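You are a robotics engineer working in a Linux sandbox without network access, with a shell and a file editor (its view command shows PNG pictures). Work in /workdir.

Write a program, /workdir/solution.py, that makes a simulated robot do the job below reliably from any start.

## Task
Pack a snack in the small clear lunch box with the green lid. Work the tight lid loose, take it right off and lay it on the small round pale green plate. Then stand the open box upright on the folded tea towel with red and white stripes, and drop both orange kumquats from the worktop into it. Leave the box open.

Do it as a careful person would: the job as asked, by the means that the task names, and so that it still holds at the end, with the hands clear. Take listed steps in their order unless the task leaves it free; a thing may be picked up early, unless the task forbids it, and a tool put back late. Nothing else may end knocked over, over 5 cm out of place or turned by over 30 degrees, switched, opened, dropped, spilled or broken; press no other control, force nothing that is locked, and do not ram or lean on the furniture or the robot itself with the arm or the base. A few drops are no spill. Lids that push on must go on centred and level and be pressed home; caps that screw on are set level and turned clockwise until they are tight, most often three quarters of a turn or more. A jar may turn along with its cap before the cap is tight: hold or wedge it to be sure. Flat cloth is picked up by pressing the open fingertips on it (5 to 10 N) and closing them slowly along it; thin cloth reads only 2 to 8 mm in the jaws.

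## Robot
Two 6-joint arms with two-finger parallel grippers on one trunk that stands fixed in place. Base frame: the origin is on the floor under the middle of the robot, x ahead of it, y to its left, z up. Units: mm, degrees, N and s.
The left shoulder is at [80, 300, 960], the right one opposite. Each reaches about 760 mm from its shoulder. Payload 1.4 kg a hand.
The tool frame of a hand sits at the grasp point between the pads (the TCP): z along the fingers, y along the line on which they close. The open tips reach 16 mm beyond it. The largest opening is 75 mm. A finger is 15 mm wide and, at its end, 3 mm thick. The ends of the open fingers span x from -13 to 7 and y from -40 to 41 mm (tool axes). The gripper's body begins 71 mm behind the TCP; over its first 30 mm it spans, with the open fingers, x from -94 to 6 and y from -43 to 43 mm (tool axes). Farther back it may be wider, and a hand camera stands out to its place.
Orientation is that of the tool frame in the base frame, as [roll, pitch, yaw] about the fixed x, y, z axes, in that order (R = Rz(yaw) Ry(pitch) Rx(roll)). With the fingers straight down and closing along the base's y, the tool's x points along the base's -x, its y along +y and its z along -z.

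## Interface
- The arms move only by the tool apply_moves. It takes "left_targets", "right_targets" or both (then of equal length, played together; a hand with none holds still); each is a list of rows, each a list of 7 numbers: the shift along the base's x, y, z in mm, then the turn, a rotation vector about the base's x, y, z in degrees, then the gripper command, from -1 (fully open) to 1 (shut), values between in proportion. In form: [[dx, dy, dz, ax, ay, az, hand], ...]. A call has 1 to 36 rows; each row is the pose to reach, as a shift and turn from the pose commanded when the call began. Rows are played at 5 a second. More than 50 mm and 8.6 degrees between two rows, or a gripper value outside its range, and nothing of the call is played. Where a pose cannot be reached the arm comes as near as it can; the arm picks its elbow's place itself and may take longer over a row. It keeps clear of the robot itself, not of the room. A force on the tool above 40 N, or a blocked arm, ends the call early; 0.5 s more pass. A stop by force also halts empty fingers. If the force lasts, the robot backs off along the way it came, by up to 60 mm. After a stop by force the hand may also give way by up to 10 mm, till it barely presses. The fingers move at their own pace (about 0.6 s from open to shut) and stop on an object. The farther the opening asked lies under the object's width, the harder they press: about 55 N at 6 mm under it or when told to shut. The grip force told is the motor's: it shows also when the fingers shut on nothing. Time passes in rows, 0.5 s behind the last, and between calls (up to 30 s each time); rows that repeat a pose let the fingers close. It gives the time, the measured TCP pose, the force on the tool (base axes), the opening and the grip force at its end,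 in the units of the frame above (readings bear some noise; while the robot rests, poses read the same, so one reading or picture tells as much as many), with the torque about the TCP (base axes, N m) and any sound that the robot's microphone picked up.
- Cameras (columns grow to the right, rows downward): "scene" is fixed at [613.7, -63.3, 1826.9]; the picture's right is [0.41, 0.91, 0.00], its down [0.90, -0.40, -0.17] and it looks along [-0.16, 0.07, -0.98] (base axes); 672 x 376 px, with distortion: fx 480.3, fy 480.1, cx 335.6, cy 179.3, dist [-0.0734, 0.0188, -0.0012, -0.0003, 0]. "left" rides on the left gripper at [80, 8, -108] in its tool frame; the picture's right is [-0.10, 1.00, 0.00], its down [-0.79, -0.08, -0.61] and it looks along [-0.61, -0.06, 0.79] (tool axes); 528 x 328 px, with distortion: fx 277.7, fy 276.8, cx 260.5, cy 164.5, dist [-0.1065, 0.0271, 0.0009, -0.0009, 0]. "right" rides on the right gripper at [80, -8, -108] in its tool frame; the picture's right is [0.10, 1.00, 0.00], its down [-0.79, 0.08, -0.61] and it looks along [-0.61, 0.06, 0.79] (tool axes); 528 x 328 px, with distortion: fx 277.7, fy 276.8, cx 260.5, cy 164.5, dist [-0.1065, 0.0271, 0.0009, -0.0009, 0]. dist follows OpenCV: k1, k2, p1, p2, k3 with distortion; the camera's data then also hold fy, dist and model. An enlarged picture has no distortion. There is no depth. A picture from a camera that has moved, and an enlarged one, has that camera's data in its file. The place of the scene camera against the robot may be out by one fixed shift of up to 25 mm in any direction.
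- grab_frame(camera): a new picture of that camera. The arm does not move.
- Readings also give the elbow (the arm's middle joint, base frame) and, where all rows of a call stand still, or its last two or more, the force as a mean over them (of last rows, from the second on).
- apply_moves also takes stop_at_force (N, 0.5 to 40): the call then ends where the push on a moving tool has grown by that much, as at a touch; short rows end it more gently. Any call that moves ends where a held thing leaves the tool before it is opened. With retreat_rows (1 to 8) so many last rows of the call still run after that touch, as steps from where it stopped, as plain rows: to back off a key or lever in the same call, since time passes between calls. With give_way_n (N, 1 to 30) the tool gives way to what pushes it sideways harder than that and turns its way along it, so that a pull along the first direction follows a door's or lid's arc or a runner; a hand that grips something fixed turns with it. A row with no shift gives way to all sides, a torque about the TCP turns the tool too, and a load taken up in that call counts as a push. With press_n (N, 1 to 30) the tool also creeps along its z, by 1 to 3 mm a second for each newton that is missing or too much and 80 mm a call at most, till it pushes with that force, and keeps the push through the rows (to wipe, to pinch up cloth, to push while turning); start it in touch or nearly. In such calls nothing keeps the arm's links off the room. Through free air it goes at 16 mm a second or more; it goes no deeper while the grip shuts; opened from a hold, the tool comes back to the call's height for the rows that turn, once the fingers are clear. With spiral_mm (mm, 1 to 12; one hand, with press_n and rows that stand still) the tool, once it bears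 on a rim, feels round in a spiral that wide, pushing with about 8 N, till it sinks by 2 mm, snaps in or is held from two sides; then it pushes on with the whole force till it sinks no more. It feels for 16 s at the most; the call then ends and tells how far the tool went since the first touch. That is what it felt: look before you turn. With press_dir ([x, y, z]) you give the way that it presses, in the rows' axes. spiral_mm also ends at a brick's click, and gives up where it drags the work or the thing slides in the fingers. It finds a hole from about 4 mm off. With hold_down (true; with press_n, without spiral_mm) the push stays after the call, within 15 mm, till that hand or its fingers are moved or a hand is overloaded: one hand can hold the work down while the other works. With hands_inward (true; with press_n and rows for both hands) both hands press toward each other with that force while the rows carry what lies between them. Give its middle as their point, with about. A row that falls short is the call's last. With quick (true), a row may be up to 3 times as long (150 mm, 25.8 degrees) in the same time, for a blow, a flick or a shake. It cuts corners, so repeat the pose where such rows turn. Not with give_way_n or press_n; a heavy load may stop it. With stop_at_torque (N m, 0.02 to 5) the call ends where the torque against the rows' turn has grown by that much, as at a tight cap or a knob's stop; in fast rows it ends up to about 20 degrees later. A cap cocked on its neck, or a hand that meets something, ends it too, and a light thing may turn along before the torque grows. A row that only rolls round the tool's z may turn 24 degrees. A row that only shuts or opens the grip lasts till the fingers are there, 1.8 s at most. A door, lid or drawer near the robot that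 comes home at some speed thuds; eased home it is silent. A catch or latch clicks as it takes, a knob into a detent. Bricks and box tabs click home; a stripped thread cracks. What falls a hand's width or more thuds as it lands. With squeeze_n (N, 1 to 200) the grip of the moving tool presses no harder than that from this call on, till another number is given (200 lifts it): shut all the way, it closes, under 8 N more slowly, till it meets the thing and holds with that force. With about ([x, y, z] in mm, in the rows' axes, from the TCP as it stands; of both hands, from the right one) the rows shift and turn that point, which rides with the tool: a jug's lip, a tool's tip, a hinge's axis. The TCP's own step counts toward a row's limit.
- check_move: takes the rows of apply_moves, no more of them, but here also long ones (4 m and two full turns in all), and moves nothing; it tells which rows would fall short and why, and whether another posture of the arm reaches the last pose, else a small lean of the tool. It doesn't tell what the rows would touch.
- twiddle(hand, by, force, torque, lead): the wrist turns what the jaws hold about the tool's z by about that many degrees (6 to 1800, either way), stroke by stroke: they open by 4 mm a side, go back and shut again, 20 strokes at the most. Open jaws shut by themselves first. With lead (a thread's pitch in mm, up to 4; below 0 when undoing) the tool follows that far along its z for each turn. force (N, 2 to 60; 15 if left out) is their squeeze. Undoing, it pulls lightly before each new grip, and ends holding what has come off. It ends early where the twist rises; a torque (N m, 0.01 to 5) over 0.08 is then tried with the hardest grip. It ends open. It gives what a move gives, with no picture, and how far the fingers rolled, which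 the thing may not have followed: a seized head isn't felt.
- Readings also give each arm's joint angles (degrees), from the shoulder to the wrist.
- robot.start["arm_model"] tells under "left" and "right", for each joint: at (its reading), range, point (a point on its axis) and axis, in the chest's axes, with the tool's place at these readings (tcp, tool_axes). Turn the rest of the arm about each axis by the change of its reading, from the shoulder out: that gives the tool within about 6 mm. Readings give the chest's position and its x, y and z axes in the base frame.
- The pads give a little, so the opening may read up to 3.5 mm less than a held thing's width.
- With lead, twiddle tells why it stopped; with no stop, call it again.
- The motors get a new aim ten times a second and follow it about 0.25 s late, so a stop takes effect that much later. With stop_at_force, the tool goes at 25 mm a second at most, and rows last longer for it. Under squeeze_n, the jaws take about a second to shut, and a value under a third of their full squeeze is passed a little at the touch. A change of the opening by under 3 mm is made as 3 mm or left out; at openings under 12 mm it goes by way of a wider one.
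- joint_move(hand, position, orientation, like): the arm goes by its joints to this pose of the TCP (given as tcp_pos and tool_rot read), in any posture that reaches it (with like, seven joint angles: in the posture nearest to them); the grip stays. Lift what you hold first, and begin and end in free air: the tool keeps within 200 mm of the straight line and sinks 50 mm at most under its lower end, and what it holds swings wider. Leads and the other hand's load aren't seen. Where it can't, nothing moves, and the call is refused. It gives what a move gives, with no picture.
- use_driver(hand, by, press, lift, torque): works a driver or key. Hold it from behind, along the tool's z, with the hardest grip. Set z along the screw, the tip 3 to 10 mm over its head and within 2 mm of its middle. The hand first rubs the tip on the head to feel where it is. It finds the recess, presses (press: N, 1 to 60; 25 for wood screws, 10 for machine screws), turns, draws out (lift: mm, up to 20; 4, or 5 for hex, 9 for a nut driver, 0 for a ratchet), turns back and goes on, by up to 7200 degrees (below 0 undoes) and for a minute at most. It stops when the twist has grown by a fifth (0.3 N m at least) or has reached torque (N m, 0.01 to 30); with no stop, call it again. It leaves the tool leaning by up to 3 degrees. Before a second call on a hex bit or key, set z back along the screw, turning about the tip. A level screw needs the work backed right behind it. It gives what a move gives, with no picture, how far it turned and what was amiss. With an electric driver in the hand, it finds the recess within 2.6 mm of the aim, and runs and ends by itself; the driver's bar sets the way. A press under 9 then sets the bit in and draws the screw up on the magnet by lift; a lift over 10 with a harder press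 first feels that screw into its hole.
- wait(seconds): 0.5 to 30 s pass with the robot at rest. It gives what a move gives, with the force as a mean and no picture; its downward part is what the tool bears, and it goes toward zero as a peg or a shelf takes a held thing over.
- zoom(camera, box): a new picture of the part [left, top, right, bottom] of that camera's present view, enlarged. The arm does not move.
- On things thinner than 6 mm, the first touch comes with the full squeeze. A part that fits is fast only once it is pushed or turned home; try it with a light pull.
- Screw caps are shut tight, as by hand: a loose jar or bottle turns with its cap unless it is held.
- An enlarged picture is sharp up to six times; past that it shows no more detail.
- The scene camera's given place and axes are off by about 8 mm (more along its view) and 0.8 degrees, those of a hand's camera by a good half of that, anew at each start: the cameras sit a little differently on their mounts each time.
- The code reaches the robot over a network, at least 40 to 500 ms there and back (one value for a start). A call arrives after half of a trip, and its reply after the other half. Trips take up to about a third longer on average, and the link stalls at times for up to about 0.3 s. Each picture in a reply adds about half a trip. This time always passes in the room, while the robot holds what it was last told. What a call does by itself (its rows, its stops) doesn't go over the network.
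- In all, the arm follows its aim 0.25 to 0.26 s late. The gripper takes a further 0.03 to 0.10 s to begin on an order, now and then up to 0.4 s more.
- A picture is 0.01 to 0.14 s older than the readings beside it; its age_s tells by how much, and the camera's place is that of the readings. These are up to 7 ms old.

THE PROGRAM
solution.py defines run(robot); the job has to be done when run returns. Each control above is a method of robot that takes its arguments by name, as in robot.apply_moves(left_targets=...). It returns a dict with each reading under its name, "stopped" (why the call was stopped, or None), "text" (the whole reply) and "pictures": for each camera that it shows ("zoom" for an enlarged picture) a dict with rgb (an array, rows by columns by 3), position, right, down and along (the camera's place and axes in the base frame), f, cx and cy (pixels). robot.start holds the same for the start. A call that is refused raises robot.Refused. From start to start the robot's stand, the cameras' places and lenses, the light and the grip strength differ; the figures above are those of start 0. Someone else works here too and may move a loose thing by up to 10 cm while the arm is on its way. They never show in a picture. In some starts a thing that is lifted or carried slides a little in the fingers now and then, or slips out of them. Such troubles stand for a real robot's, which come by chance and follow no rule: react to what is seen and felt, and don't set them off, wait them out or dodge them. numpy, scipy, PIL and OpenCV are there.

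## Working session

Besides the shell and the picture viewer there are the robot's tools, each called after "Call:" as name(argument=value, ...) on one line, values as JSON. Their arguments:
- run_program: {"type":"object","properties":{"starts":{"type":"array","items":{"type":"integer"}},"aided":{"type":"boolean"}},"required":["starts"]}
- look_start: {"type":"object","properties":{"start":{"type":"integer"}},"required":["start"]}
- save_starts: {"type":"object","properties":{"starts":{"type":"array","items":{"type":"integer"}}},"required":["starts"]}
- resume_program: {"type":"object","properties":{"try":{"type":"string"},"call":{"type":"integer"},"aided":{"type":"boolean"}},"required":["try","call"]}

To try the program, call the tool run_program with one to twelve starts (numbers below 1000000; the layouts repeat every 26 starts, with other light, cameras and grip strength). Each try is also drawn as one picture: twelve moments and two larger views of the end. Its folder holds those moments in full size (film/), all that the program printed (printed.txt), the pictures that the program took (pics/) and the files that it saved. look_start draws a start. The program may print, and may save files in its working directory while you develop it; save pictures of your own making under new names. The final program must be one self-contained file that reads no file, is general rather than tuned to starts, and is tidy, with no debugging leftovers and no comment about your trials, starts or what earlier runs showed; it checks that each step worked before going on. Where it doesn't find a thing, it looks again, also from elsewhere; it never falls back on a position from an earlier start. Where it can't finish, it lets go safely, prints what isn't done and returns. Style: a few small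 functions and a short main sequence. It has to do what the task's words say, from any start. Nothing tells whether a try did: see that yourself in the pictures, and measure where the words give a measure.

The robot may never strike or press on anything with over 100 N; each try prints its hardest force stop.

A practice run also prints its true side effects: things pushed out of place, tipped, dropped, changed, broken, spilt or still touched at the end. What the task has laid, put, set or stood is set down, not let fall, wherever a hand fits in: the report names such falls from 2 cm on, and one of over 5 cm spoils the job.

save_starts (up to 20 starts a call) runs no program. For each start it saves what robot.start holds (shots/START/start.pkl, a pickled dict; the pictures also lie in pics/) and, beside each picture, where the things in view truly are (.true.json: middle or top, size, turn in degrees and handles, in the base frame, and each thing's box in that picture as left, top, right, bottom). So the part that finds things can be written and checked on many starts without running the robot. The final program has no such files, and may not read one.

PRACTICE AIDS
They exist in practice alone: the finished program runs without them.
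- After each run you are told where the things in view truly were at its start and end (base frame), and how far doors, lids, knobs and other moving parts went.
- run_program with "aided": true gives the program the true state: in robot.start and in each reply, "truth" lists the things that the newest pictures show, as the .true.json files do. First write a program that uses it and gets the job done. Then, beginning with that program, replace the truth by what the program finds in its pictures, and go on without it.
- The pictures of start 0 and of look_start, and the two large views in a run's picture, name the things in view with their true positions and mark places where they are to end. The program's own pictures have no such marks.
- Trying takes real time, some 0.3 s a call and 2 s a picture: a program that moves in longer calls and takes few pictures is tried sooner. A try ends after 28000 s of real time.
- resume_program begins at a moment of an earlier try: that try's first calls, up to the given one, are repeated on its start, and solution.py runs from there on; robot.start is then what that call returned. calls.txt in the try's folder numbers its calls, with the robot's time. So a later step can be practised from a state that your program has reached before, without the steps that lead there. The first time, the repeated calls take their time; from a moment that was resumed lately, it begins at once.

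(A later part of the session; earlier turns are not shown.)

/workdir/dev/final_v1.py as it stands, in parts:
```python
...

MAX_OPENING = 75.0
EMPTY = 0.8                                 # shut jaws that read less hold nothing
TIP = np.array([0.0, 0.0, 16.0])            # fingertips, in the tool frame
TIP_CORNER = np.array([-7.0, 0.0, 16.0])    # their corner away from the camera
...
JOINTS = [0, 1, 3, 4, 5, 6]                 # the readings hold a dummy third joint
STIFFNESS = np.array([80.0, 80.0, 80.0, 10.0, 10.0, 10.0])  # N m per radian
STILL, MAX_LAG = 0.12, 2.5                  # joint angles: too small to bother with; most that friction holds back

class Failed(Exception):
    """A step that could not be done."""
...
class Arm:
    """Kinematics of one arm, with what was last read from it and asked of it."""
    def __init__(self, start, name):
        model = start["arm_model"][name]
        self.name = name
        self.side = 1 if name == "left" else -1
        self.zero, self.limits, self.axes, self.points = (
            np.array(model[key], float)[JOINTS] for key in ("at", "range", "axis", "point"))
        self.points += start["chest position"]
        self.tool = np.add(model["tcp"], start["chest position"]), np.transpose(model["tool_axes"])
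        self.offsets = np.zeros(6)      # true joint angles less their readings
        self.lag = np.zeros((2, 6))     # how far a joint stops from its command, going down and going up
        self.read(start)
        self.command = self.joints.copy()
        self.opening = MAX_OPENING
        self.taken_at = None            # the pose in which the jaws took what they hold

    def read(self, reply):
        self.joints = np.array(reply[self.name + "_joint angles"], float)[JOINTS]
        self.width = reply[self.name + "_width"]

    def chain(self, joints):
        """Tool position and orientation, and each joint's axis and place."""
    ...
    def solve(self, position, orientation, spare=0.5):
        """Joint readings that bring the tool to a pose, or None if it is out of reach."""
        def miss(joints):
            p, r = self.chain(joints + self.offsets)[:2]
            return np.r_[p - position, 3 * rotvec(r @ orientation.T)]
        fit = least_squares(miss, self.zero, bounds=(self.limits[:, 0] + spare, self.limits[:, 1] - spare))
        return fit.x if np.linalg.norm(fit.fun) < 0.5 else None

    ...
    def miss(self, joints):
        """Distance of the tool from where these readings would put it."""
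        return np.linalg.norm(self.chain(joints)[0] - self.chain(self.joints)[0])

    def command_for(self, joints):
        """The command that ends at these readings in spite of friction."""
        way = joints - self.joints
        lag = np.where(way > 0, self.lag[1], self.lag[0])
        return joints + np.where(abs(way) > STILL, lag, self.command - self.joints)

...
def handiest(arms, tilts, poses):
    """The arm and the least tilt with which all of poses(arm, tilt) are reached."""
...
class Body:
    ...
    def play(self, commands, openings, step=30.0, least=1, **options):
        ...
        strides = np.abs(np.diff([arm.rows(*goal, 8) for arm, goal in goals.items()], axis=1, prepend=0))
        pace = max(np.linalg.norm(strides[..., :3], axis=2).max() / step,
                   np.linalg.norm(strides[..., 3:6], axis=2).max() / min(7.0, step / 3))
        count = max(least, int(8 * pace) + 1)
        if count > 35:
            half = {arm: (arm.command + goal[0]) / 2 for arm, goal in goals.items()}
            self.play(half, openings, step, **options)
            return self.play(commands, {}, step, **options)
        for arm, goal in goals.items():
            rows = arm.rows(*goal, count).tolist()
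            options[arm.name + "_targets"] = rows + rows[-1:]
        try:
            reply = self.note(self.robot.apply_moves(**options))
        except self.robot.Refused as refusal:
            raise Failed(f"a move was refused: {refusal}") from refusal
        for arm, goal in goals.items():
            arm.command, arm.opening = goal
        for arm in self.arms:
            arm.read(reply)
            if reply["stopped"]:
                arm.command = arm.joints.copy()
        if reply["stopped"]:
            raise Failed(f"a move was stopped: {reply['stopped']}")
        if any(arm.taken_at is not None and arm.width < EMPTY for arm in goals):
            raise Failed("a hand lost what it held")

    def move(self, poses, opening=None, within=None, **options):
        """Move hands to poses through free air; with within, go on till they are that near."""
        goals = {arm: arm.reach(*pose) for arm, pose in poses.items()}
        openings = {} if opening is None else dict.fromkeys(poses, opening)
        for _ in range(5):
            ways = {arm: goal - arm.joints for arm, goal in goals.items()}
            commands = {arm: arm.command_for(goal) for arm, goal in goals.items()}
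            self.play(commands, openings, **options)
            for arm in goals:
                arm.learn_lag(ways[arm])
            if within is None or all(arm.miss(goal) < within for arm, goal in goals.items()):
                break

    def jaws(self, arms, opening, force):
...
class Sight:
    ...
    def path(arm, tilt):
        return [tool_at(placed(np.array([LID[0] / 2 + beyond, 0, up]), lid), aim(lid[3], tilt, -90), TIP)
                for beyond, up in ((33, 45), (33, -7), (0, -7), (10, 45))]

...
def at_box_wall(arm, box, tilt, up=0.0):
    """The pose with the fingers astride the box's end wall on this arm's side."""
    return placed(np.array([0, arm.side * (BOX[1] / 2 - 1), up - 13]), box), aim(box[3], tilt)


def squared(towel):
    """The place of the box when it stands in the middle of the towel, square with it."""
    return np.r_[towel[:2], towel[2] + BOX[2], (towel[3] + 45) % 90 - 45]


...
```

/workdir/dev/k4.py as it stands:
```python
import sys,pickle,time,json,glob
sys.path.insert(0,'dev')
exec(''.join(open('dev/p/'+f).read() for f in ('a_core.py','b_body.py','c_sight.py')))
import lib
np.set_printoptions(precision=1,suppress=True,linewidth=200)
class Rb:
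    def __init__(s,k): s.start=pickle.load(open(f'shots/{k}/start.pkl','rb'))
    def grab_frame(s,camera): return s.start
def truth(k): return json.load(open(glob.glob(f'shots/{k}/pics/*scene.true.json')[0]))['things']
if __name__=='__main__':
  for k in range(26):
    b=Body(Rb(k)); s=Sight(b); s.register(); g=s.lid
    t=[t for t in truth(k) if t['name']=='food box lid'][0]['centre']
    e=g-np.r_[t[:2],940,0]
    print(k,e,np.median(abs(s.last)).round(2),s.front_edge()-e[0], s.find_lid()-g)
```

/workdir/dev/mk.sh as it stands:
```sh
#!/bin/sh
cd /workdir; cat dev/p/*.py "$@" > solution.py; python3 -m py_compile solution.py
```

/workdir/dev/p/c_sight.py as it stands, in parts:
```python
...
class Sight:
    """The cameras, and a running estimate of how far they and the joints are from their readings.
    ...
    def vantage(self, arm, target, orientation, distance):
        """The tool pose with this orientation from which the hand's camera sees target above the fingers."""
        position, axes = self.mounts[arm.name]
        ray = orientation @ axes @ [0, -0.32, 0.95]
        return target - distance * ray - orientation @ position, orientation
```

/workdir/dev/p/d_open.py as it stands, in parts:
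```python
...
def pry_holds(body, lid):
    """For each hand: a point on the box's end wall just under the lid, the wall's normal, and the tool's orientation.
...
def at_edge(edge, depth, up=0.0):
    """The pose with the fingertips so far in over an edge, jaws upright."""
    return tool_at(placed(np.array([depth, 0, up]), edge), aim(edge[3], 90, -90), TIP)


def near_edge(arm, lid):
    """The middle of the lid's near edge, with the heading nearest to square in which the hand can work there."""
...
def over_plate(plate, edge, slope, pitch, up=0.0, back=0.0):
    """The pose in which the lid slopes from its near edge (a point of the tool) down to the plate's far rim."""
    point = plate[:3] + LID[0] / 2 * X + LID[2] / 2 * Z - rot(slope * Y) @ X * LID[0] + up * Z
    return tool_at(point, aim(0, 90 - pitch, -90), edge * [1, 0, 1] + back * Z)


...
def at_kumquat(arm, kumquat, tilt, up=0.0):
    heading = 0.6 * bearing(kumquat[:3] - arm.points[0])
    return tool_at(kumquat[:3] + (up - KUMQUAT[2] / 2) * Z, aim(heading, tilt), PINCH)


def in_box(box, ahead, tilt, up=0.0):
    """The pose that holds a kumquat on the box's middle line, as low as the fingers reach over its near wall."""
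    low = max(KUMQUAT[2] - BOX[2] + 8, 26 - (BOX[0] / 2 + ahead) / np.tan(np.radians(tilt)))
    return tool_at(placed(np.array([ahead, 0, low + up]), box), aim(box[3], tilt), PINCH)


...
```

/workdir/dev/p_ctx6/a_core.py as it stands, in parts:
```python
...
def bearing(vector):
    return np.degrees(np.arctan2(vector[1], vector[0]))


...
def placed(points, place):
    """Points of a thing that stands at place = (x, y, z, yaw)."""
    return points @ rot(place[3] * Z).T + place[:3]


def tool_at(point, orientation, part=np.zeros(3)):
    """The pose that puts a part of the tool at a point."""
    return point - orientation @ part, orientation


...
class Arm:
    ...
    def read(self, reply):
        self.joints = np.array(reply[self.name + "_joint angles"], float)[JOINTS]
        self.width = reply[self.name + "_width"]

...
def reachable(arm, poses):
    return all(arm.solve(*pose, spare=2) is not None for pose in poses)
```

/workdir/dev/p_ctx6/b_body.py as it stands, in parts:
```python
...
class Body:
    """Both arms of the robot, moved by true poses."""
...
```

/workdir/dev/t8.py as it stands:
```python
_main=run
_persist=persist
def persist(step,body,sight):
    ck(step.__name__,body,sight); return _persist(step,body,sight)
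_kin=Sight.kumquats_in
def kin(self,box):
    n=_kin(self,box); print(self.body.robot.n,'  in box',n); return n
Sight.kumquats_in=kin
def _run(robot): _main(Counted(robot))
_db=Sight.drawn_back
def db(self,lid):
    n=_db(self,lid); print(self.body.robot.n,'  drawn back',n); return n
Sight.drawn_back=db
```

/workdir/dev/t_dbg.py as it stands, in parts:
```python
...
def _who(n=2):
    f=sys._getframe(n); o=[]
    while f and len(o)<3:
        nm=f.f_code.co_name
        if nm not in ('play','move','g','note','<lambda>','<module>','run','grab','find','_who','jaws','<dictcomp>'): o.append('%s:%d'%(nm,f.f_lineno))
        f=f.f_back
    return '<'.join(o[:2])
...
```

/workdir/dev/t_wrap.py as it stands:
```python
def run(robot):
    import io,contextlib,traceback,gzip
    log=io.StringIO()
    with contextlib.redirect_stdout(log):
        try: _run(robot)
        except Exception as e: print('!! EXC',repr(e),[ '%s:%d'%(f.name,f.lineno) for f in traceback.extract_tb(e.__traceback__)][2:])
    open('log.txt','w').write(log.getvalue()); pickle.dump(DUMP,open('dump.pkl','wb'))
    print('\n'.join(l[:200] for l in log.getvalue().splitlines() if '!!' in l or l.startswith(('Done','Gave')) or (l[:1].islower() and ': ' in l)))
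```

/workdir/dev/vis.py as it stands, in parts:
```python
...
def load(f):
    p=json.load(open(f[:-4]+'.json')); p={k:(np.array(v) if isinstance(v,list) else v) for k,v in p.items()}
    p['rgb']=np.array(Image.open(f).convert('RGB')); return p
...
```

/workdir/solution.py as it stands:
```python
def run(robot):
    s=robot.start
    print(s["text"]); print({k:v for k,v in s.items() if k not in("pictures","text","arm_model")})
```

Call:
resume_program(try="053_start72", call=108)

```text
start 72: the program ran to its end; ended at 184 s after 0 calls; force stops 0; side effects: lunch box is still touched; picture: runs/054_start72/film.png
truly, at the start (base frame, mm): food box middle [620.0, -80.0, 903.0], turned -90.0 degrees; folded tea towel middle [660.0, 120.0, 878.0], turned -90.0 degrees; kumquat middle [530.0, 20.0, 883.0], turned -90.0 degrees; kumquat middle [529.0, 100.0, 883.0], turned -90.0 degrees; small plate middle [600.0, -280.0, 880.0], turned -90.0 degrees; food box lid middle [620.0, -80.0, 938.0], turned -90.0 degrees; peninsula top drawer middle [737.0, 168.0, 708.0], slid to 0.0 (shut 0.0, open 450.0); rice bowl middle [822.0, -300.0, 897.0], turned -90.0 degrees; peninsula cupboard door middle [539.0, -416.0, 479.0], turned to 0.0 degrees (shut 0.0, open 88.0); tumbler middle [835.0, 230.0, 925.0], turned -90.0 degrees
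truly, at the end (base frame, mm): food box middle [599.0, -79.0, 956.0], turned -90.0 degrees; folded tea towel middle [660.0, 120.0, 878.0], turned -90.0 degrees; kumquat middle [530.0, 20.0, 883.0], turned -90.0 degrees; kumquat middle [529.0, 100.0, 883.0], turned -90.0 degrees; food box lid middle [597.0, -282.0, 892.0], turned -91.0 degrees; small plate middle [600.0, -280.0, 880.0], turned -89.0 degrees; tumbler middle [835.0, 230.0, 925.0], turned -90.0 degrees; peninsula top drawer middle [737.0, 168.0, 708.0], slid to 0.0 (shut 0.0, open 450.0); lotus seeds jar lid middle [960.0, -20.0, 963.0], turned -90.0 degrees; lotus seeds jar middle [960.0, -20.0, 918.0], turned -90.0 degrees; rice bowl middle [822.0, -300.0, 897.0], turned -90.0 degrees; tumbler middle [845.0, 350.0, 925.0], turned -90.0 degrees
truly, parts that move: peninsula top drawer slides from 0 (shut) to 450 (open) mm: 0 at the start, 0 to 0 on the way, 0 at the end; peninsula cupboard door turns from 0 (shut) to 88 (open) degrees: 0 at the start, 0 to 0 on the way, 0 at the end
time: 183.5
left_tcp_pos: [604.4, -19.5, 996.7]
left_tool_rot: [-175.7, 53.1, -174.8]
left_wrist_force: [-2.6, 2.2, -0.9]
left_wrist_torque: [-0.02, 0.0, -0.04]
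left_width: 2.4
left_grasp_force: 29.2
left_joint angles: [35.9, 62.2, 0.0, 18.6, 51.8, 117.8, 26.5]
left_elbow: [264.9, 151.0, 1082.9]
left hand out of reach, approached as far as the arm can: row 1 (row 1: the arm is stretched; short by 28.0 mm and 0.0 degrees)
right_tcp_pos: [347.8, -314.6, 1038.4]
right_tool_rot: [-179.5, 31.7, -179.3]
right_wrist_force: [-0.1, 1.7, -2.7]
right_wrist_torque: [-0.06, -0.06, 0.05]
right_width: 23.9
right_grasp_force: 0.0
right_joint angles: [-3.3, -14.9, 0.0, 107.0, 56.1, 88.4, -3.4]
right_elbow: [12.2, -296.9, 1215.0]
left joints allow a turn about the tool's z of: [0.0, 0.0]
chest position: [-0.1, -0.2, 959.9]
chest axes: [[1.0, 0.0, 0.0], [0.0, 1.0, 0.0], [0.0, 0.0, 1.0]]
{'stopped': None, 'time': 183.5, 'left_tcp_pos': [604.4, -19.5, 996.7], 'left_tool_rot': [-175.7, 53.1, -174.8], 'left_wrist_force': [-2.6, 2.2, -0.9], 'left_wrist_torque': [-0.02, 0.0, -0.04], 'left_width': 2.4, 'left_grasp_force': 29.2, 'left_joint angles': [35.9, 62.2, 0.0, 18.6, 51.8, 117.8, 26.5], 'left_elbow': [264.9, 151.0, 1082.9], 'left hand out of reach, approached as far as the arm can': 'row 1 (row 1: the arm is stretched; short by 28.0 mm and 0.0 degrees)', 'right_tcp_pos': [347.8, -314.6, 1038.4], 'right_tool_rot': [-179.5, 31.7, -179.3], 'right_wrist_force': [-0.1, 1.7, -2.7], 'right_wrist_torque': [-0.06, -0.06, 0.05], 'right_width': 23.9, 'right_grasp_force': 0.0, 'right_joint angles': [-3.3, -14.9, 0.0, 107.0, 56.1, 88.4, -3.4], 'right_elbow': [12.2, -296.9, 1215.0], "left joints allow a turn about the tool's z of": [0.0, 0.0], 'chest position': [-0.1, -0.2, 959.9], 'chest axes': [[1.0, 0.0, 0.0], [0.0, 1.0, 0.0], [0.0, 0.0, 1.0]]}
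```

```bash
cd /workdir; cp dev/final_v1.py solution.py; cat dev/dm.py | head -40; cat > /tmp/q2.py <<'E'
import sys,pickle; sys.path.insert(0,'/workdir')
import numpy as np
from solution import *
np.set_printoptions(precision=1,suppress=True,linewidth=200)
import os
k=sorted(os.listdir('shots'))[0]
st=pickle.load(open(f'shots/{k}/start.pkl','rb'))
a=Arm(st,'left'); print(a.limits.T,a.zero); print(a.points,a.axes)
for e in range(0,60,4):
    q=a.zero.copy(); q[2]=e; P=a.chain(q)[3]; print(e,np.linalg.norm(P[3]-P[1]).round(1),end='; ')
print()
for y in (-130,-80,-30):
  for x in (590,600,610,620,630):
    box=np.array([x,y,936,0.]); towel=np.array([660,y+200,887,0.])
    arm,tilt=handiest([a,Arm(st,'right')], range(45, 81, 5), lambda arm, tilt: [at_box_wall(arm, place, tilt, up) for place in (box, squared(towel)) for up in (0, 68)])
    print(x,y,arm.name,tilt,arm.solve(*at_box_wall(arm,box,tilt,68)),arm.solve(*at_box_wall(arm,squared(towel),tilt,68)))
E
python3 /tmp/q2.py; grep -l "out of reach" runs/*/printed.txt runs/*/log.txt | head
```

```text
from k4 import *
exec(open('dev/p/d_open.py').read())
def dumps(pattern):
    for f in sorted(glob.glob(pattern+'/dump.pkl')):
        for d in pickle.load(open(f,'rb')):
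            b=Body.__new__(Body); b.arms=[]
            for x in d['arms']:
                a=Arm.__new__(Arm); a.__dict__.update(x); b.arms.append(a)
            b.left,b.right=b.arms
            s=Sight.__new__(Sight); s.body=b; s.state=d['state']; s.front=d['front']; s.mounts=d['mounts']; s.grab=lambda n,p=d['pic']:p
            yield f.split('/')[1],d,s
[[-148.  -88.    2.  -88.    2. -118.]
 [ 173.  118.  175.   88.  178.  118.]] [ 0.3 26.8 93.2 60.  89.6 -0.3]
[[  60.   300.   919.1]
 [  80.   299.9  960. ]
 [ 198.8  299.3 1195.7]
 [ 441.   298.1 1125.3]
 [ 480.5  297.9 1051.3]
 [ 441.   297.9 1016. ]] [[ 0.  0. -1.]
 [ 0.  1.  0.]
 [ 0.  1.  0.]
 [ 0.  1.  0.]
 [ 1. -0. -0.]
 [ 0.  0.  1.]]
0 512.5; 4 514.3; 8 515.5; 12 516.1; 16 516.1; 20 515.4; 24 514.1; 28 512.2; 32 509.7; 36 506.5; 40 502.7; 44 498.3; 48 493.3; 52 487.7; 56 481.5; 
590 -130 left 60 [ 41.3  55.3  37.8  34.5 124.9  23.7] [ 18.4  39.6  63.2  18.5 105.9   9.4]
600 -130 left 60 [ 40.7  59.8  29.2  38.3 124.4  23.2] [ 18.4  39.6  63.2  18.5 105.9   9.4]
610 -130 left 65 [ 40.7  55.5  41.4  24.7 126.2  19.9] [ 18.8  36.4  72.4   7.5 107.    8.2]
620 -130 left 65 [ 40.   59.4  34.1  27.9 125.6  19.5] [ 18.8  36.4  72.4   7.5 107.    8.2]
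630 -130 left 65 [ 39.3  66.   21.3  33.8 125.1  19.1] [ 18.8  36.4  72.4   7.5 107.    8.2]
590 -80 left 50 [ 35.6  55.8  30.4  49.8 116.5  24.7] [12.3 46.  45.5 39.1 99.4  8. ]
600 -80 left 55 [ 35.8  50.7  43.2  36.9 118.6  22.4] [ 12.6  39.9  59.3  26.5 100.3   7.3]
610 -80 left 55 [ 35.1  54.5  36.1  39.9 118.1  22. ] [ 12.6  39.9  59.3  26.5 100.3   7.3]
620 -80 left 55 [ 34.5  60.3  25.1  45.  117.7  21.5] [ 12.6  39.9  59.3  26.5 100.3   7.3]
630 -80 left 60 [ 34.6  54.5  39.9  30.7 119.5  19. ] [ 12.8  35.8  69.6  15.2 101.1   6.5]
590 -30 left 45 [ 30.3  49.8  39.   50.4 110.9  22.4] [ 6.5 51.9 31.9 51.4 94.6  4.6]
600 -30 left 45 [ 29.7  54.8  29.7  54.5 110.5  22. ] [ 6.5 51.9 31.9 51.4 94.6  4.6]
610 -30 left 50 [ 29.9  49.1  43.1  41.8 112.4  20.3] [ 6.7 42.8 51.3 36.1 95.1  4.3]
620 -30 left 50 [ 29.3  53.3  35.5  45.1 112.   19.9] [ 6.7 42.8 51.3 36.1 95.1  4.3]
630 -30 left 50 [ 28.8  60.   22.7  51.1 111.7  19.5] [ 6.7 42.8 51.3 36.1 95.1  4.3]
runs/054_start72/printed.txt
```

```bash
cd /workdir; cat > solution.py <<'E'
def run(robot):
    def go(tag,rows):
        r=robot.apply_moves(left_targets=[list(x)+[-1] for x in rows])
        print(tag,r['time'],r['stopped'],r['left_tcp_pos'],r['left_tool_rot'],r['left_joint angles'],[l for l in r['text'].splitlines() if not l.startswith(('left_','right_','chest','time'))])
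    go('up',[(0,0,40*i,0,-8*i,0) for i in range(1,6)])
    go('out',[(40*i,0,0,0,0,0) for i in range(1,7)])
    for k in range(12): go('step10',[(10,0,0,0,0,0)]*2)
    go('zero',[(0,0,0,0,0,0)]*2)
    go('back',[(-50,0,0,0,0,0)]*2)
    go('back',[(-50,0,0,0,0,0)]*2)
    go('out',[(40*i,0,0,0,0,0) for i in range(1,7)])
    go('zero',[(0,0,0,0,0,0)]*2)
    go('back',[(-50,0,0,0,0,0),(-100,0,0,0,0,0),(-150,0,0,0,0,0)])
    go('yaw',[(0,0,0,0,0,8*i) for i in range(1,25)])
    go('zero',[(0,0,0,0,0,0)]*2)
    go('unyaw',[(0,0,0,0,0,-8*i) for i in range(1,6)])
E
```

```text
(no output)
```

Call:
resume_program(try="053_start72", call=0)

```text
refused: call: 1 to 237 in that try
```

```bash
cd /workdir; cp solution.py dev/t_reach.py; cp dev/final_v1.py solution.py
```

```text
(no output)
```

```bash
cd /workdir; sed -i "s/go('up',.*/go('up',[(0,0,20*i,0,-4*i,0) for i in range(1,6)])/" dev/t_reach.py; cp dev/t_reach.py solution.py
```

```text
(no output)
```

Call:
resume_program(try="053_start72", call=2)

```text
start 72: the program ran to its end; ended at 38 s after 23 calls; force stops 0; side effects: none; picture: runs/055_start72/film.png
truly, at the start (base frame, mm): food box middle [620.0, -80.0, 903.0], turned -90.0 degrees; folded tea towel middle [660.0, 120.0, 878.0], turned -90.0 degrees; kumquat middle [530.0, 20.0, 883.0], turned -90.0 degrees; kumquat middle [529.0, 100.0, 883.0], turned -90.0 degrees; small plate middle [600.0, -280.0, 880.0], turned -90.0 degrees; food box lid middle [620.0, -80.0, 938.0], turned -90.0 degrees; peninsula top drawer middle [737.0, 168.0, 708.0], slid to 0.0 (shut 0.0, open 450.0); rice bowl middle [822.0, -300.0, 897.0], turned -90.0 degrees; peninsula cupboard door middle [539.0, -416.0, 479.0], turned to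 0.0 degrees (shut 0.0, open 88.0); tumbler middle [835.0, 230.0, 925.0], turned -90.0 degrees
truly, at the end (base frame, mm): food box middle [620.0, -80.0, 903.0], turned -90.0 degrees; folded tea towel middle [660.0, 120.0, 878.0], turned -90.0 degrees; kumquat middle [530.0, 20.0, 883.0], turned -90.0 degrees; kumquat middle [529.0, 100.0, 883.0], turned -90.0 degrees; small plate middle [600.0, -280.0, 880.0], turned -90.0 degrees; food box lid middle [620.0, -80.0, 938.0], turned -90.0 degrees; tumbler middle [835.0, 230.0, 925.0], turned -90.0 degrees; tumbler middle [845.0, 350.0, 925.0], turned -90.0 degrees
truly, parts that move: peninsula top drawer slides from 0 (shut) to 450 (open) mm: 0 at the start, 0 to 0 on the way, 0 at the end; peninsula cupboard door turns from 0 (shut) to 88 (open) degrees: 0 at the start, 0 to 0 on the way, 0 at the end
: [120.0, -120.0]"]
step10 21.7 None [617.0, 310.7, 1120.2] [179.7, 50.0, 179.7] [-1.3, 48.0, 0.0, 13.0, 69.0, 89.0, -1.0] ["left hand out of reach, approached as far as the arm can: row 1 (row 1: the arm can't take that pose from this posture; short by 9.0 mm and 0.0 degrees)", "left joints allow a turn about the tool's z of: [120.0, -120.0]"]
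step10 22.9 None [618.2, 309.9, 1120.3] [179.7, 50.3, 179.6] [-1.2, 48.0, 0.0, 13.0, 68.7, 89.1, -1.0] ["left hand out of reach, approached as far as the arm can: row 1 (row 1: the arm can't take that pose from this posture; short by 10.0 mm and 0.0 degrees)", "left joints allow a turn about the tool's z of: [120.0, -120.0]"]
zero 24.3 None [618.2, 309.9, 1120.3] [179.7, 50.3, 179.6] [-1.2, 48.0, 0.0, 13.0, 68.7, 89.1, -1.0] ["left joints allow a turn about the tool's z of: [120.0, -120.0]"]
back 25.7 None [569.7, 310.1, 1127.2] [179.8, 51.7, 179.7] [-1.4, 22.2, 0.0, 56.7, 49.4, 88.9, -1.0] ["left joints allow a turn about the tool's z of: [120.0, -120.0]"]
back 27.1 None [517.4, 310.6, 1131.4] [179.9, 51.5, 180.0] [-1.7, 9.4, 0.0, 72.3, 46.8, 88.8, -1.0] ["left joints allow a turn about the tool's z of: [120.0, -120.0]"]
out 28.7 None [617.2, 309.5, 1133.6] [180.0, 52.3, 179.7] [-1.2, 44.3, 0.0, 18.2, 65.2, 88.8, -0.9] ["left hand out of reach, approached as far as the arm can: row 3 (row 3: the arm can't take that pose from this posture; short by 16.0 mm and 0.0 degrees)", "left joints allow a turn about the tool's z of: [20.0, -20.0]"]
zero 30.1 None [615.5, 308.8, 1134.9] [180.0, 52.2, 179.7] [-1.2, 44.7, 0.0, 16.9, 66.2, 88.8, -0.9] ["left joints allow a turn about the tool's z of: [20.0, -20.0]"]
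back 31.8 None [468.7, 309.6, 1131.3] [-180.0, 51.6, -179.8] [-1.7, -1.6, 0.0, 84.2, 45.9, 88.8, -0.9] ["left joints allow a turn about the tool's z of: [120.0, -120.0]"]
yaw 34.4 None [475.8, 309.8, 1129.8] [-176.0, 51.9, -116.5] [12.2, 23.1, 0.0, 49.1, 84.7, 138.1, 63.4] ['left hand out of reach, approached as far as the arm can: row 8 (row 8: joint 4 at its end (1 is at the shoulder); short by 1.0 mm and 4.0 degrees)', "left joints allow a turn about the tool's z of: [0.0, -50.0]"]
zero 35.7 None [475.8, 309.7, 1129.7] [-176.0, 51.9, -116.5] [12.2, 23.1, 0.0, 49.1, 84.7, 138.1, 63.3] ["left joints allow a turn about the tool's z of: [0.0, -50.0]"]
unyaw 37.7 None [469.6, 310.2, 1126.1] [179.3, 51.1, -160.1] [4.8, 1.1, 0.0, 81.8, 48.9, 109.7, 16.2] ["left joints allow a turn about the tool's z of: [140.0, -100.0]"]
```

```bash
cd /workdir; cp dev/final_v1.py solution.py
```

```text
(no output)
```

```bash
cd /workdir; cat > dev/k60.py <<'E'
import sys,pickle,glob; sys.path.insert(0,'/workdir')
import numpy as np
for f in sorted(glob.glob('dev/p/*.py')): exec(open(f).read())
np.set_printoptions(precision=0,suppress=True,linewidth=220)
from collections import defaultdict
R=defaultdict(list)
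def rec(tag,y,arm,poses,extra=0):
    qs=[arm.solve(*p) for p in poses]
    if any(q is None for q in qs): R[tag,y].append((-1,-1,extra)); return
    qs=np.array(qs); m=np.minimum(qs-arm.limits[:,0],arm.limits[:,1]-qs); m[:,2]=99
    R[tag,y].append((qs[:,2].min(),m.min(),extra))
import os
st=pickle.load(open('shots/1000/start.pkl','rb'))
for f in sorted(glob.glob('runs/04[27]_start*/ck_stand_box.pkl'))[:int(sys.argv[1])]:
    d=pickle.load(open(f,'rb')); b=Body.__new__(Body); b.arms=[]
    for x in d['arms']:
        a=Arm(st,x['name']); L=a.limits; a.__dict__.update(x); a.limits=L; b.arms.append(a)
    b.left,b.right=b.arms
    s=Sight.__new__(Sight); s.__dict__.update(d['sight']); s.body=b
    for y in (-130,-80,-30):
        lid=np.array([620,y,940,0.]); box=np.array([615,y,936,0.]); towel=np.array([660,y+200,887,0.]); plate=np.array([600,y-200,890,0.])
        try:
            for arm in b.arms:
                n=0
                for turn,tilt,roll in [(-25, 65, -90), (0, 55, 0), (25, 55, 0), (15, 70, 90)]:
                    pose=s.vantage(arm, lid[:3], aim(bearing(lid[:3] - arm.points[0]) - turn * arm.side, tilt, roll * arm.side), 280)
                    if reachable(arm,[pose]): n+=1; rec('view'+arm.name,y,arm,[pose])
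                R['nviews',y].append((n,n,n))
                p,nn,o=pry_holds(b,lid)[arm]
                rec('pry'+arm.name,y,arm,[tool_at(p+out*nn+up*(Z-.4*X),o,TIP_CORNER) for out,up in((0,0),(30,55),(14,0))])
            e=near_edge(b.right,lid); rec('edge',y,b.right,[at_edge(e,*k) for k in((-70,60),(-40,3),(21,25),(21,3))],e[3])
            ed=np.array([0,0,-5.]); rec('plate',y,b.right,[over_plate(plate,ed,*k) for k in((10,0,55),(10,10,20),(10,10),(0,30,8,6),(0,30,10,45))])
            def path(arm, tilt): return [tool_at(placed(np.array([LID[0] / 2 + beyond, 0, up]), lid), aim(lid[3], tilt, -90), TIP) for beyond, up in ((33, 45), (33, -7), (0, -7), (10, 45))]
            arm,tilt=handiest([b.right], range(40, 71, 5), path); rec('rake',y,arm,path(arm,tilt),tilt)
            P=lambda arm, tilt: [at_box_wall(arm, place, tilt, up) for place in (box, squared(towel)) for up in (0, 68)]
            arm,tilt=handiest(b.arms, range(45, 81, 5),P); rec('box'+arm.name,y,arm,P(arm,tilt),tilt)
            bx=squared(towel)
            for k,ah in ((y+180,22),(y+100,2)):
                k=np.array([530,k,896,0.]); P=lambda arm, tilt: [at_kumquat(arm, k, tilt, up) for up in (0, 115)]
                arm,tilt=handiest([a for a in b.arms if reachable(a,[in_box(bx,ah,80)])],range(42,75,8),P); rec('kum%d'%ah+arm.name,y,arm,P(arm,tilt),tilt)
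                P=lambda arm, tilt: [in_box(bx, ah, tilt, up) for up in (0, 65)]
                tilt=handiest([arm],range(45,81,5),P)[1]; rec('in%d'%ah+arm.name,y,arm,P(arm,tilt),tilt)
        except Failed as e:
            import traceback; print(f,y,e,[x.lineno for x in traceback.extract_tb(e.__traceback__)])
for k in sorted(R):
    v=np.array(R[k]); print(k,len(v),'elbow',np.percentile(v[:,0],[0,50]),'other margin',np.percentile(v[:,1],[0,50]),'tilt',np.percentile(v[:,2],[0,50,100]))
E
time python3 dev/k60.py 16
```

```text
('boxleft', -130) 16 elbow [36. 37.] other margin [50. 52.] tilt [65. 65. 65.]
('boxleft', -80) 16 elbow [30. 31.] other margin [44. 46.] tilt [55. 55. 55.]
('boxleft', -30) 16 elbow [38. 39.] other margin [43. 45.] tilt [50. 50. 50.]
('edge', -130) 16 elbow [118. 118.] other margin [3. 8.] tilt [0. 0. 0.]
('edge', -80) 16 elbow [110. 110.] other margin [ 8. 13.] tilt [0. 0. 0.]
('edge', -30) 16 elbow [100. 100.] other margin [14. 19.] tilt [0. 0. 0.]
('in22left', -130) 16 elbow [37. 38.] other margin [56. 58.] tilt [60. 60. 60.]
('in22left', -80) 16 elbow [39. 40.] other margin [52. 54.] tilt [55. 55. 55.]
('in22left', -30) 16 elbow [35. 36.] other margin [45. 47.] tilt [50. 50. 50.]
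('in2left', -130) 16 elbow [30. 31.] other margin [45. 47.] tilt [55. 55. 55.]
('in2left', -80) 16 elbow [32. 33.] other margin [41. 43.] tilt [50. 50. 50.]
('in2left', -30) 16 elbow [27. 28.] other margin [34. 36.] tilt [45. 45. 45.]
('kum22left', -130) 16 elbow [68. 69.] other margin [46. 48.] tilt [42. 42. 42.]
('kum22left', -80) 16 elbow [76. 77.] other margin [49. 51.] tilt [42. 42. 42.]
('kum22left', -30) 16 elbow [82. 83.] other margin [50. 53.] tilt [42. 42. 42.]
('kum2left', -130) 16 elbow [46. 47.] other margin [37. 39.] tilt [42. 42. 42.]
('kum2left', -80) 16 elbow [61. 62.] other margin [43. 46.] tilt [42. 42. 42.]
('kum2left', -30) 16 elbow [71. 72.] other margin [47. 49.] tilt [42. 42. 42.]
('nviews', -130) 32 elbow [4. 4.] other margin [4. 4.] tilt [4. 4. 4.]
('nviews', -80) 32 elbow [4. 4.] other margin [4. 4.] tilt [4. 4. 4.]
('nviews', -30) 32 elbow [4. 4.] other margin [4. 4.] tilt [4. 4. 4.]
('plate', -130) 16 elbow [131. 131.] other margin [ 5. 10.] tilt [0. 0. 0.]
('plate', -80) 16 elbow [129. 130.] other margin [ 6. 11.] tilt [0. 0. 0.]
('plate', -30) 16 elbow [126. 126.] other margin [ 7. 12.] tilt [0. 0. 0.]
('pryleft', -130) 16 elbow [96. 97.] other margin [44. 47.] tilt [0. 0. 0.]
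('pryleft', -80) 16 elbow [103. 104.] other margin [42. 45.] tilt [0. 0. 0.]
('pryleft', -30) 16 elbow [108. 109.] other margin [40. 44.] tilt [0. 0. 0.]
('pryright', -130) 16 elbow [112. 112.] other margin [24. 26.] tilt [0. 0. 0.]
('pryright', -80) 16 elbow [113. 114.] other margin [30. 32.] tilt [0. 0. 0.]
('pryright', -30) 16 elbow [112. 113.] other margin [36. 38.] tilt [0. 0. 0.]
('rake', -130) 16 elbow [22. 23.] other margin [38. 41.] tilt [50. 50. 50.]
('rake', -80) 16 elbow [12. 13.] other margin [38. 42.] tilt [55. 55. 60.]
('rake', -30) 16 elbow [29. 30.] other margin [39. 43.] tilt [65. 65. 65.]
('viewleft', -130) 64 elbow [54. 85.] other margin [ 7. 36.] tilt [0. 0. 0.]
('viewleft', -80) 64 elbow [67. 94.] other margin [ 6. 39.] tilt [0. 0. 0.]
('viewleft', -30) 64 elbow [ 76. 102.] other margin [ 6. 38.] tilt [0. 0. 0.]
('viewright', -130) 64 elbow [ 94. 117.] other margin [ 5. 37.] tilt [0. 0. 0.]
('viewright', -80) 64 elbow [ 90. 113.] other margin [ 5. 37.] tilt [0. 0. 0.]
('viewright', -30) 64 elbow [ 85. 109.] other margin [ 6. 38.] tilt [0. 0. 0.]
real	1m5.926s
user	1m5.901s
sys	0m0.116s
```

```bash
cd /workdir; cp -r dev/p dev/p_ctx7; python3 - <<'E'
import re,glob
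def sub(old,new):
    hit=[f for f in glob.glob('dev/p/*.py') if old in open(f).read()]
    assert len(hit)==1 and open(hit[0]).read().count(old)==1,(old,hit)
    s=open(hit[0]).read().replace(old,new); open(hit[0],'w').write(s)
sub('''STILL, MAX_LAG = 0.12''','''LEAST_BEND = 28.0                           # of the elbow: a straighter arm falls short of its commands
SPARE = np.array([2, 2, 10, 2, 2, 2])       # how far planned postures keep from the joints' limits
STILL, MAX_LAG = 0.12''')
sub('''        self.points += start["chest position"]
''','''        self.points += start["chest position"]
        self.limits[2, 0] = LEAST_BEND
''')
sub('''        self.read(start)
        self.command = self.joints.copy()
        self.opening = MAX_OPENING
''','''        self.joints = self.command = self.zero
        self.width = self.opening = MAX_OPENING
''')
sub('''    def read(self, reply):
        self.joints = np.array(reply[self.name + "_joint angles"], float)[JOINTS]
        self.width = reply[self.name + "_width"]
''','''    def update(self, reply, command, opening):
        """Take note of a move; one that ended early leaves the command where it had got to."""
        joints = np.array(reply[self.name + "_joint angles"], float)[JOINTS]
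        if reply["stopped"]:
            command = joints
        elif "out of reach" in reply["text"]:
            command = self.command_for(joints)
        self.joints, self.command = joints, command
        self.width, self.opening = reply[self.name + "_width"], opening
''')
sub('''        for arm, goal in goals.items():
            arm.command, arm.opening = goal
        for arm in self.arms:
            arm.read(reply)
            if reply["stopped"]:
                arm.command = arm.joints.copy()
''','''        for arm in self.arms:
            arm.update(reply, *goals.get(arm, (arm.command, arm.opening)))
''')
sub('''            if within is None or all(arm.miss(goal) < within for arm, goal in goals.items()):
                break
''','''            miss = max((arm.miss(goal) for arm, goal in goals.items()), default=0)
            if miss < within:
                return
        if miss > FAR_OFF:
            raise Failed("a hand did not get to its place")
''')
sub('''    def move(self, poses, opening=None, within=None, **options):
        """Move hands to poses through free air; with within, go on till they are that near."""''','''    def move(self, poses, opening=None, within=FAR_OFF, **options):
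        """Move hands to poses through free air, correcting them till they are within that distance."""''')
sub('''MAX_OPENING = 75.0
''','''MAX_OPENING = 75.0
FAR_OFF = 35.0                              # a hand so far from its goal has not got there
''')
E
dev/mk.sh; python3 - <<'E'
import pickle,glob,numpy as np
m=0
for f in glob.glob('/workdir/shots/*/start.pkl'):
    s=pickle.load(open(f,'rb'))
    for n in('left','right'): m=max(m,np.abs(np.subtract(s['arm_model'][n]['at'],s[n+'_joint angles'])).max())
print('zero vs reading',m)
E
grep -n "joints *[-+]=\|command *[-+]=\|joints\[.*\] *=\|command\[.*\] *=" solution.py; python3 dev/k60.py 4 | grep -v "pry\|plate\|edge\|view"; cp dev/final_v1.py solution.py
```

```text
zero vs reading 0.05000000000001137
('boxleft', -130) 4 elbow [37. 37.] other margin [51. 51.] tilt [65. 65. 65.]
('boxleft', -80) 4 elbow [30. 31.] other margin [45. 47.] tilt [55. 55. 55.]
('boxleft', -30) 4 elbow [38. 39.] other margin [44. 46.] tilt [50. 50. 50.]
('in22left', -130) 4 elbow [37. 38.] other margin [57. 59.] tilt [60. 60. 60.]
('in22left', -80) 4 elbow [40. 40.] other margin [53. 55.] tilt [55. 55. 55.]
('in22left', -30) 4 elbow [36. 36.] other margin [46. 48.] tilt [50. 50. 50.]
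('in2left', -130) 4 elbow [31. 31.] other margin [46. 48.] tilt [55. 55. 55.]
('in2left', -80) 4 elbow [32. 33.] other margin [42. 44.] tilt [50. 50. 50.]
('in2left', -30) 4 elbow [46. 46.] other margin [49. 51.] tilt [50. 50. 50.]
('kum22left', -130) 4 elbow [68. 69.] other margin [47. 49.] tilt [42. 42. 42.]
('kum22left', -80) 4 elbow [76. 77.] other margin [50. 52.] tilt [42. 42. 42.]
('kum22left', -30) 4 elbow [82. 83.] other margin [52. 54.] tilt [42. 42. 42.]
('kum2left', -130) 4 elbow [47. 47.] other margin [38. 40.] tilt [42. 42. 42.]
('kum2left', -80) 4 elbow [62. 62.] other margin [44. 46.] tilt [42. 42. 42.]
('kum2left', -30) 4 elbow [72. 72.] other margin [48. 50.] tilt [42. 42. 42.]
('rake', -130) 4 elbow [45. 45.] other margin [39. 42.] tilt [55. 55. 55.]
('rake', -80) 4 elbow [41. 42.] other margin [40. 43.] tilt [60. 60. 60.]
('rake', -30) 4 elbow [29. 30.] other margin [41. 43.] tilt [65. 65. 65.]
```

```bash
cd /workdir; cat > dev/sub.py <<'E'
import glob
def sub(old,new):
    hit=[f for f in glob.glob('/workdir/dev/p/*.py') if old in open(f).read()]
    assert len(hit)==1 and open(hit[0]).read().count(old)==1,(old,hit)
    s=open(hit[0]).read().replace(old,new); open(hit[0],'w').write(s)
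E
cd dev; python3 - <<'E'
from sub import sub
sub('spare=2)','spare=SPARE)')
sub('handiest(body.arms, range(45, 81, 5)','handiest(body.arms, range(47, 76, 7)')
sub('handiest([arm], range(45, 81, 5)','handiest([arm], range(44, 81, 3)')
sub('range(40, 71, 5), path','range(40, 76, 5), path')
E
cd ..; python3 dev/k60.py 4 | grep -v "pry\|plate\|edge\|view"; for f in runs/04[27]_start*/log.txt; do grep -m1 "see box" $f; done | awk '{$1="";print}' | sort -k5 | cut -c1-60
```

```text
('boxleft', -130) 4 elbow [37. 37.] other margin [51. 51.] tilt [65. 65. 70.]
('boxleft', -80) 4 elbow [48. 48.] other margin [56. 57.] tilt [60. 60. 60.]
('boxleft', -30) 4 elbow [38. 39.] other margin [44. 46.] tilt [50. 50. 50.]
('in22left', -130) 4 elbow [37. 38.] other margin [57. 59.] tilt [60. 60. 60.]
('in22left', -80) 4 elbow [40. 40.] other margin [53. 55.] tilt [55. 55. 55.]
('in22left', -30) 4 elbow [51. 51.] other margin [59. 61.] tilt [55. 55. 55.]
('in2left', -130) 4 elbow [47. 47.] other margin [60. 61.] tilt [60. 60. 60.]
('in2left', -80) 4 elbow [48. 49.] other margin [55. 57.] tilt [55. 55. 55.]
('in2left', -30) 4 elbow [46. 46.] other margin [49. 51.] tilt [50. 50. 50.]
('kum22left', -130) 4 elbow [68. 69.] other margin [47. 49.] tilt [42. 42. 42.]
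('kum22left', -80) 4 elbow [76. 77.] other margin [50. 52.] tilt [42. 42. 42.]
('kum22left', -30) 4 elbow [82. 83.] other margin [52. 54.] tilt [42. 42. 42.]
('kum2left', -130) 4 elbow [47. 47.] other margin [38. 40.] tilt [42. 42. 42.]
('kum2left', -80) 4 elbow [62. 62.] other margin [44. 46.] tilt [42. 42. 42.]
('kum2left', -30) 4 elbow [72. 72.] other margin [48. 50.] tilt [42. 42. 42.]
('rake', -130) 4 elbow [45. 45.] other margin [39. 42.] tilt [55. 55. 55.]
('rake', -80) 4 elbow [41. 42.] other margin [40. 43.] tilt [60. 60. 60.]
('rake', -30) 4 elbow [44. 44.] other margin [38. 41.] tilt [70. 70. 70.]
 see box scene [609.3 -26. 932.5 -4.9] [0.98, 0.99]
 see box scene [610.7 -30.4 932.6 0.9] [1.0, 1.01]
 see box scene [623.6 -33.6 930.3 -1.8] [1.0, 1.0]
 see box scene [609.6 -36.1 933.5 -0.2] [1.0, 1.02]
 see box scene [633.7 -36.5 929.7 -0.8] [0.99, 1.0]
 see box scene [649. -47.3 935.3 0.6] [1.0, 1.01]
 see box scene [606.6 -78.2 933.6 -0.9] [1.0, 1.0]
 see box scene [623.7 -80. 931.2 -0.3] [1.0, 1.04]
 see box scene [629.2 -81.7 930.1 -0.1] [1.0, 1.01]
 see box scene [619.1 -82.7 932.7 -1.2] [1.0, 1.02]
 see box scene [623.8 -82.9 932.8 -0.3] [1.0, 1.03]
 see box scene [622.7 -83.7 929.2 -0.6] [0.91, 0.99]
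 see box scene [626.8 -85.4 931.6 -2.4] [1.0, 1.01]
 see box scene [614.1 -89. 935.5 -2.3] [1.0, 1.03]
 see box scene [637. -89.4 933.9 -1.9] [1.0, 1.02]
 see box scene [618.3 -90.9 931.7 0.1] [1.0, 1.02]
 see box scene [626.9 -91.8 931.8 -2.9] [0.98, 1.01]
 see box scene [ 616.3 -129.1 933.8 4.1] [1.0, 1.02]
 see box scene [ 624. -134.6 930.1 -1.4] [1.0, 1.02]
 see box scene [ 625.8 -140.6 934.4 -1.8] [0.85, 0.99]
 see box scene [ 626.5 -131.3 931.8 1.3] [1.0, 1.01]
 see box scene [ 626.6 -129.7 931.2 -0.4] [1.0, 1.02]
 see box scene [ 633.4 -117.6 935. 1.4] [0.83, 0.97]
```

```bash
cd /workdir/dev; python3 - <<'E'
from sub import sub
sub('handiest(body.arms, range(47, 76, 7)','handiest(body.arms, range(50, 81, 5)')
sub('handiest([arm], range(44, 81, 3)','handiest([arm], range(45, 81, 5)')
sub('''    return placed(np.array([0, arm.side * (BOX[1] / 2 - 1), up - 13]), box), aim(box[3], tilt)''','''    return placed(np.array([0, arm.side * (BOX[1] / 2 - 1), -13]) + up * RISE, box), aim(box[3], tilt)''')
sub('''placed(np.array([ahead, 0, low + up]), box)''','''placed(np.array([ahead, 0, low]) + up * RISE, box)''')
sub('''JOINTS = [0''','''RISE = Z - 0.3 * X                          # a far-reaching hand comes a little nearer as it rises
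JOINTS = [0''')
E
cd ..; sed -i 's/range(45, 81, 5),P); rec(.box/range(50, 81, 5),P); rec('"'"'box/; s/box=np.array(\[615,y/box=np.array([float(sys.argv[2]),y/' dev/k60.py; for x in 610 625 640; do echo $x; python3 dev/k60.py 3 $x | grep  "box"; done;  python3 dev/k60.py 3 620 | grep "in2"; grep -n "up \* (Z" dev/p/*.py
```

```text
610
('boxleft', -130) 3 elbow [37. 37.] other margin [51. 52.] tilt [60. 60. 65.]
('boxleft', -80) 3 elbow [48. 48.] other margin [52. 53.] tilt [55. 55. 55.]
('boxleft', -30) 3 elbow [53. 53.] other margin [50. 51.] tilt [50. 50. 50.]
625
('boxleft', -130) 3 elbow [43. 44.] other margin [50. 51.] tilt [65. 65. 65.]
('boxleft', -80) 3 elbow [39. 39.] other margin [49. 50.] tilt [55. 55. 55.]
('boxleft', -30) 3 elbow [45. 46.] other margin [47. 48.] tilt [50. 50. 50.]
640
('boxleft', -80) 3 elbow [45. 46.] other margin [57. 57.] tilt [60. 60. 60.]
('boxleft', -30) 3 elbow [51. 51.] other margin [56. 57.] tilt [55. 55. 55.]
('boxright', -130) 3 elbow [47. 47.] other margin [57. 58.] tilt [65. 65. 65.]
('in22left', -130) 3 elbow [37. 38.] other margin [51. 52.] tilt [55. 55. 55.]
('in22left', -80) 3 elbow [38. 39.] other margin [46. 47.] tilt [50. 50. 50.]
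('in22left', -30) 3 elbow [50. 50.] other margin [52. 53.] tilt [50. 50. 50.]
('in2left', -130) 3 elbow [46. 46.] other margin [52. 54.] tilt [55. 55. 55.]
('in2left', -80) 3 elbow [47. 48.] other margin [48. 49.] tilt [50. 50. 50.]
('in2left', -30) 3 elbow [45. 46.] other margin [43. 44.] tilt [45. 45. 45.]
dev/p/d_open.py:99:    body.move({arm: tool_at(point + out * normal + up * (Z - 0.4 * X), orientation, TIP_CORNER)
```

```bash
cd /workdir; cat > dev/t_short.py <<'E'
_note=Body.note
def note(self,reply):
    for l in reply['text'].splitlines():
        if not l.startswith(('left_','right_','chest','time','heard','left joints','right joints','truth')) and 'short' in l: print('   !! SHORT',self.robot.n,l[:10],l[55:150],_who())
    return _note(self,reply)
Body.note=note
_move=Body.move
def move(self,poses,*a,**k):
    n=self.robot.n
    try: return _move(self,poses,*a,**k)
    finally:
        m=max([np.linalg.norm(arm.pose()[0]-p[0]) for arm,p in poses.items()],default=0)
        if m>25 or ('within' not in k and self.robot.n>n+1 and m>18): print('   !! MISS %.0f'%m,self.robot.n-n,_who())
        elif m>15: print('   miss %.0f'%m,_who())
Body.move=move
E
dev/mk.sh dev/t_dbg.py dev/t8.py dev/t_short.py dev/t_wrap.py; grep -n "self.last" solution.py
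```

```text
1007:    self.last=(0,0); f=_find(self,kind,name,base,former)
1009:    print(self.body.robot.n,'  see',kind.name,name,*f,np.round(self.last,2).tolist())
```

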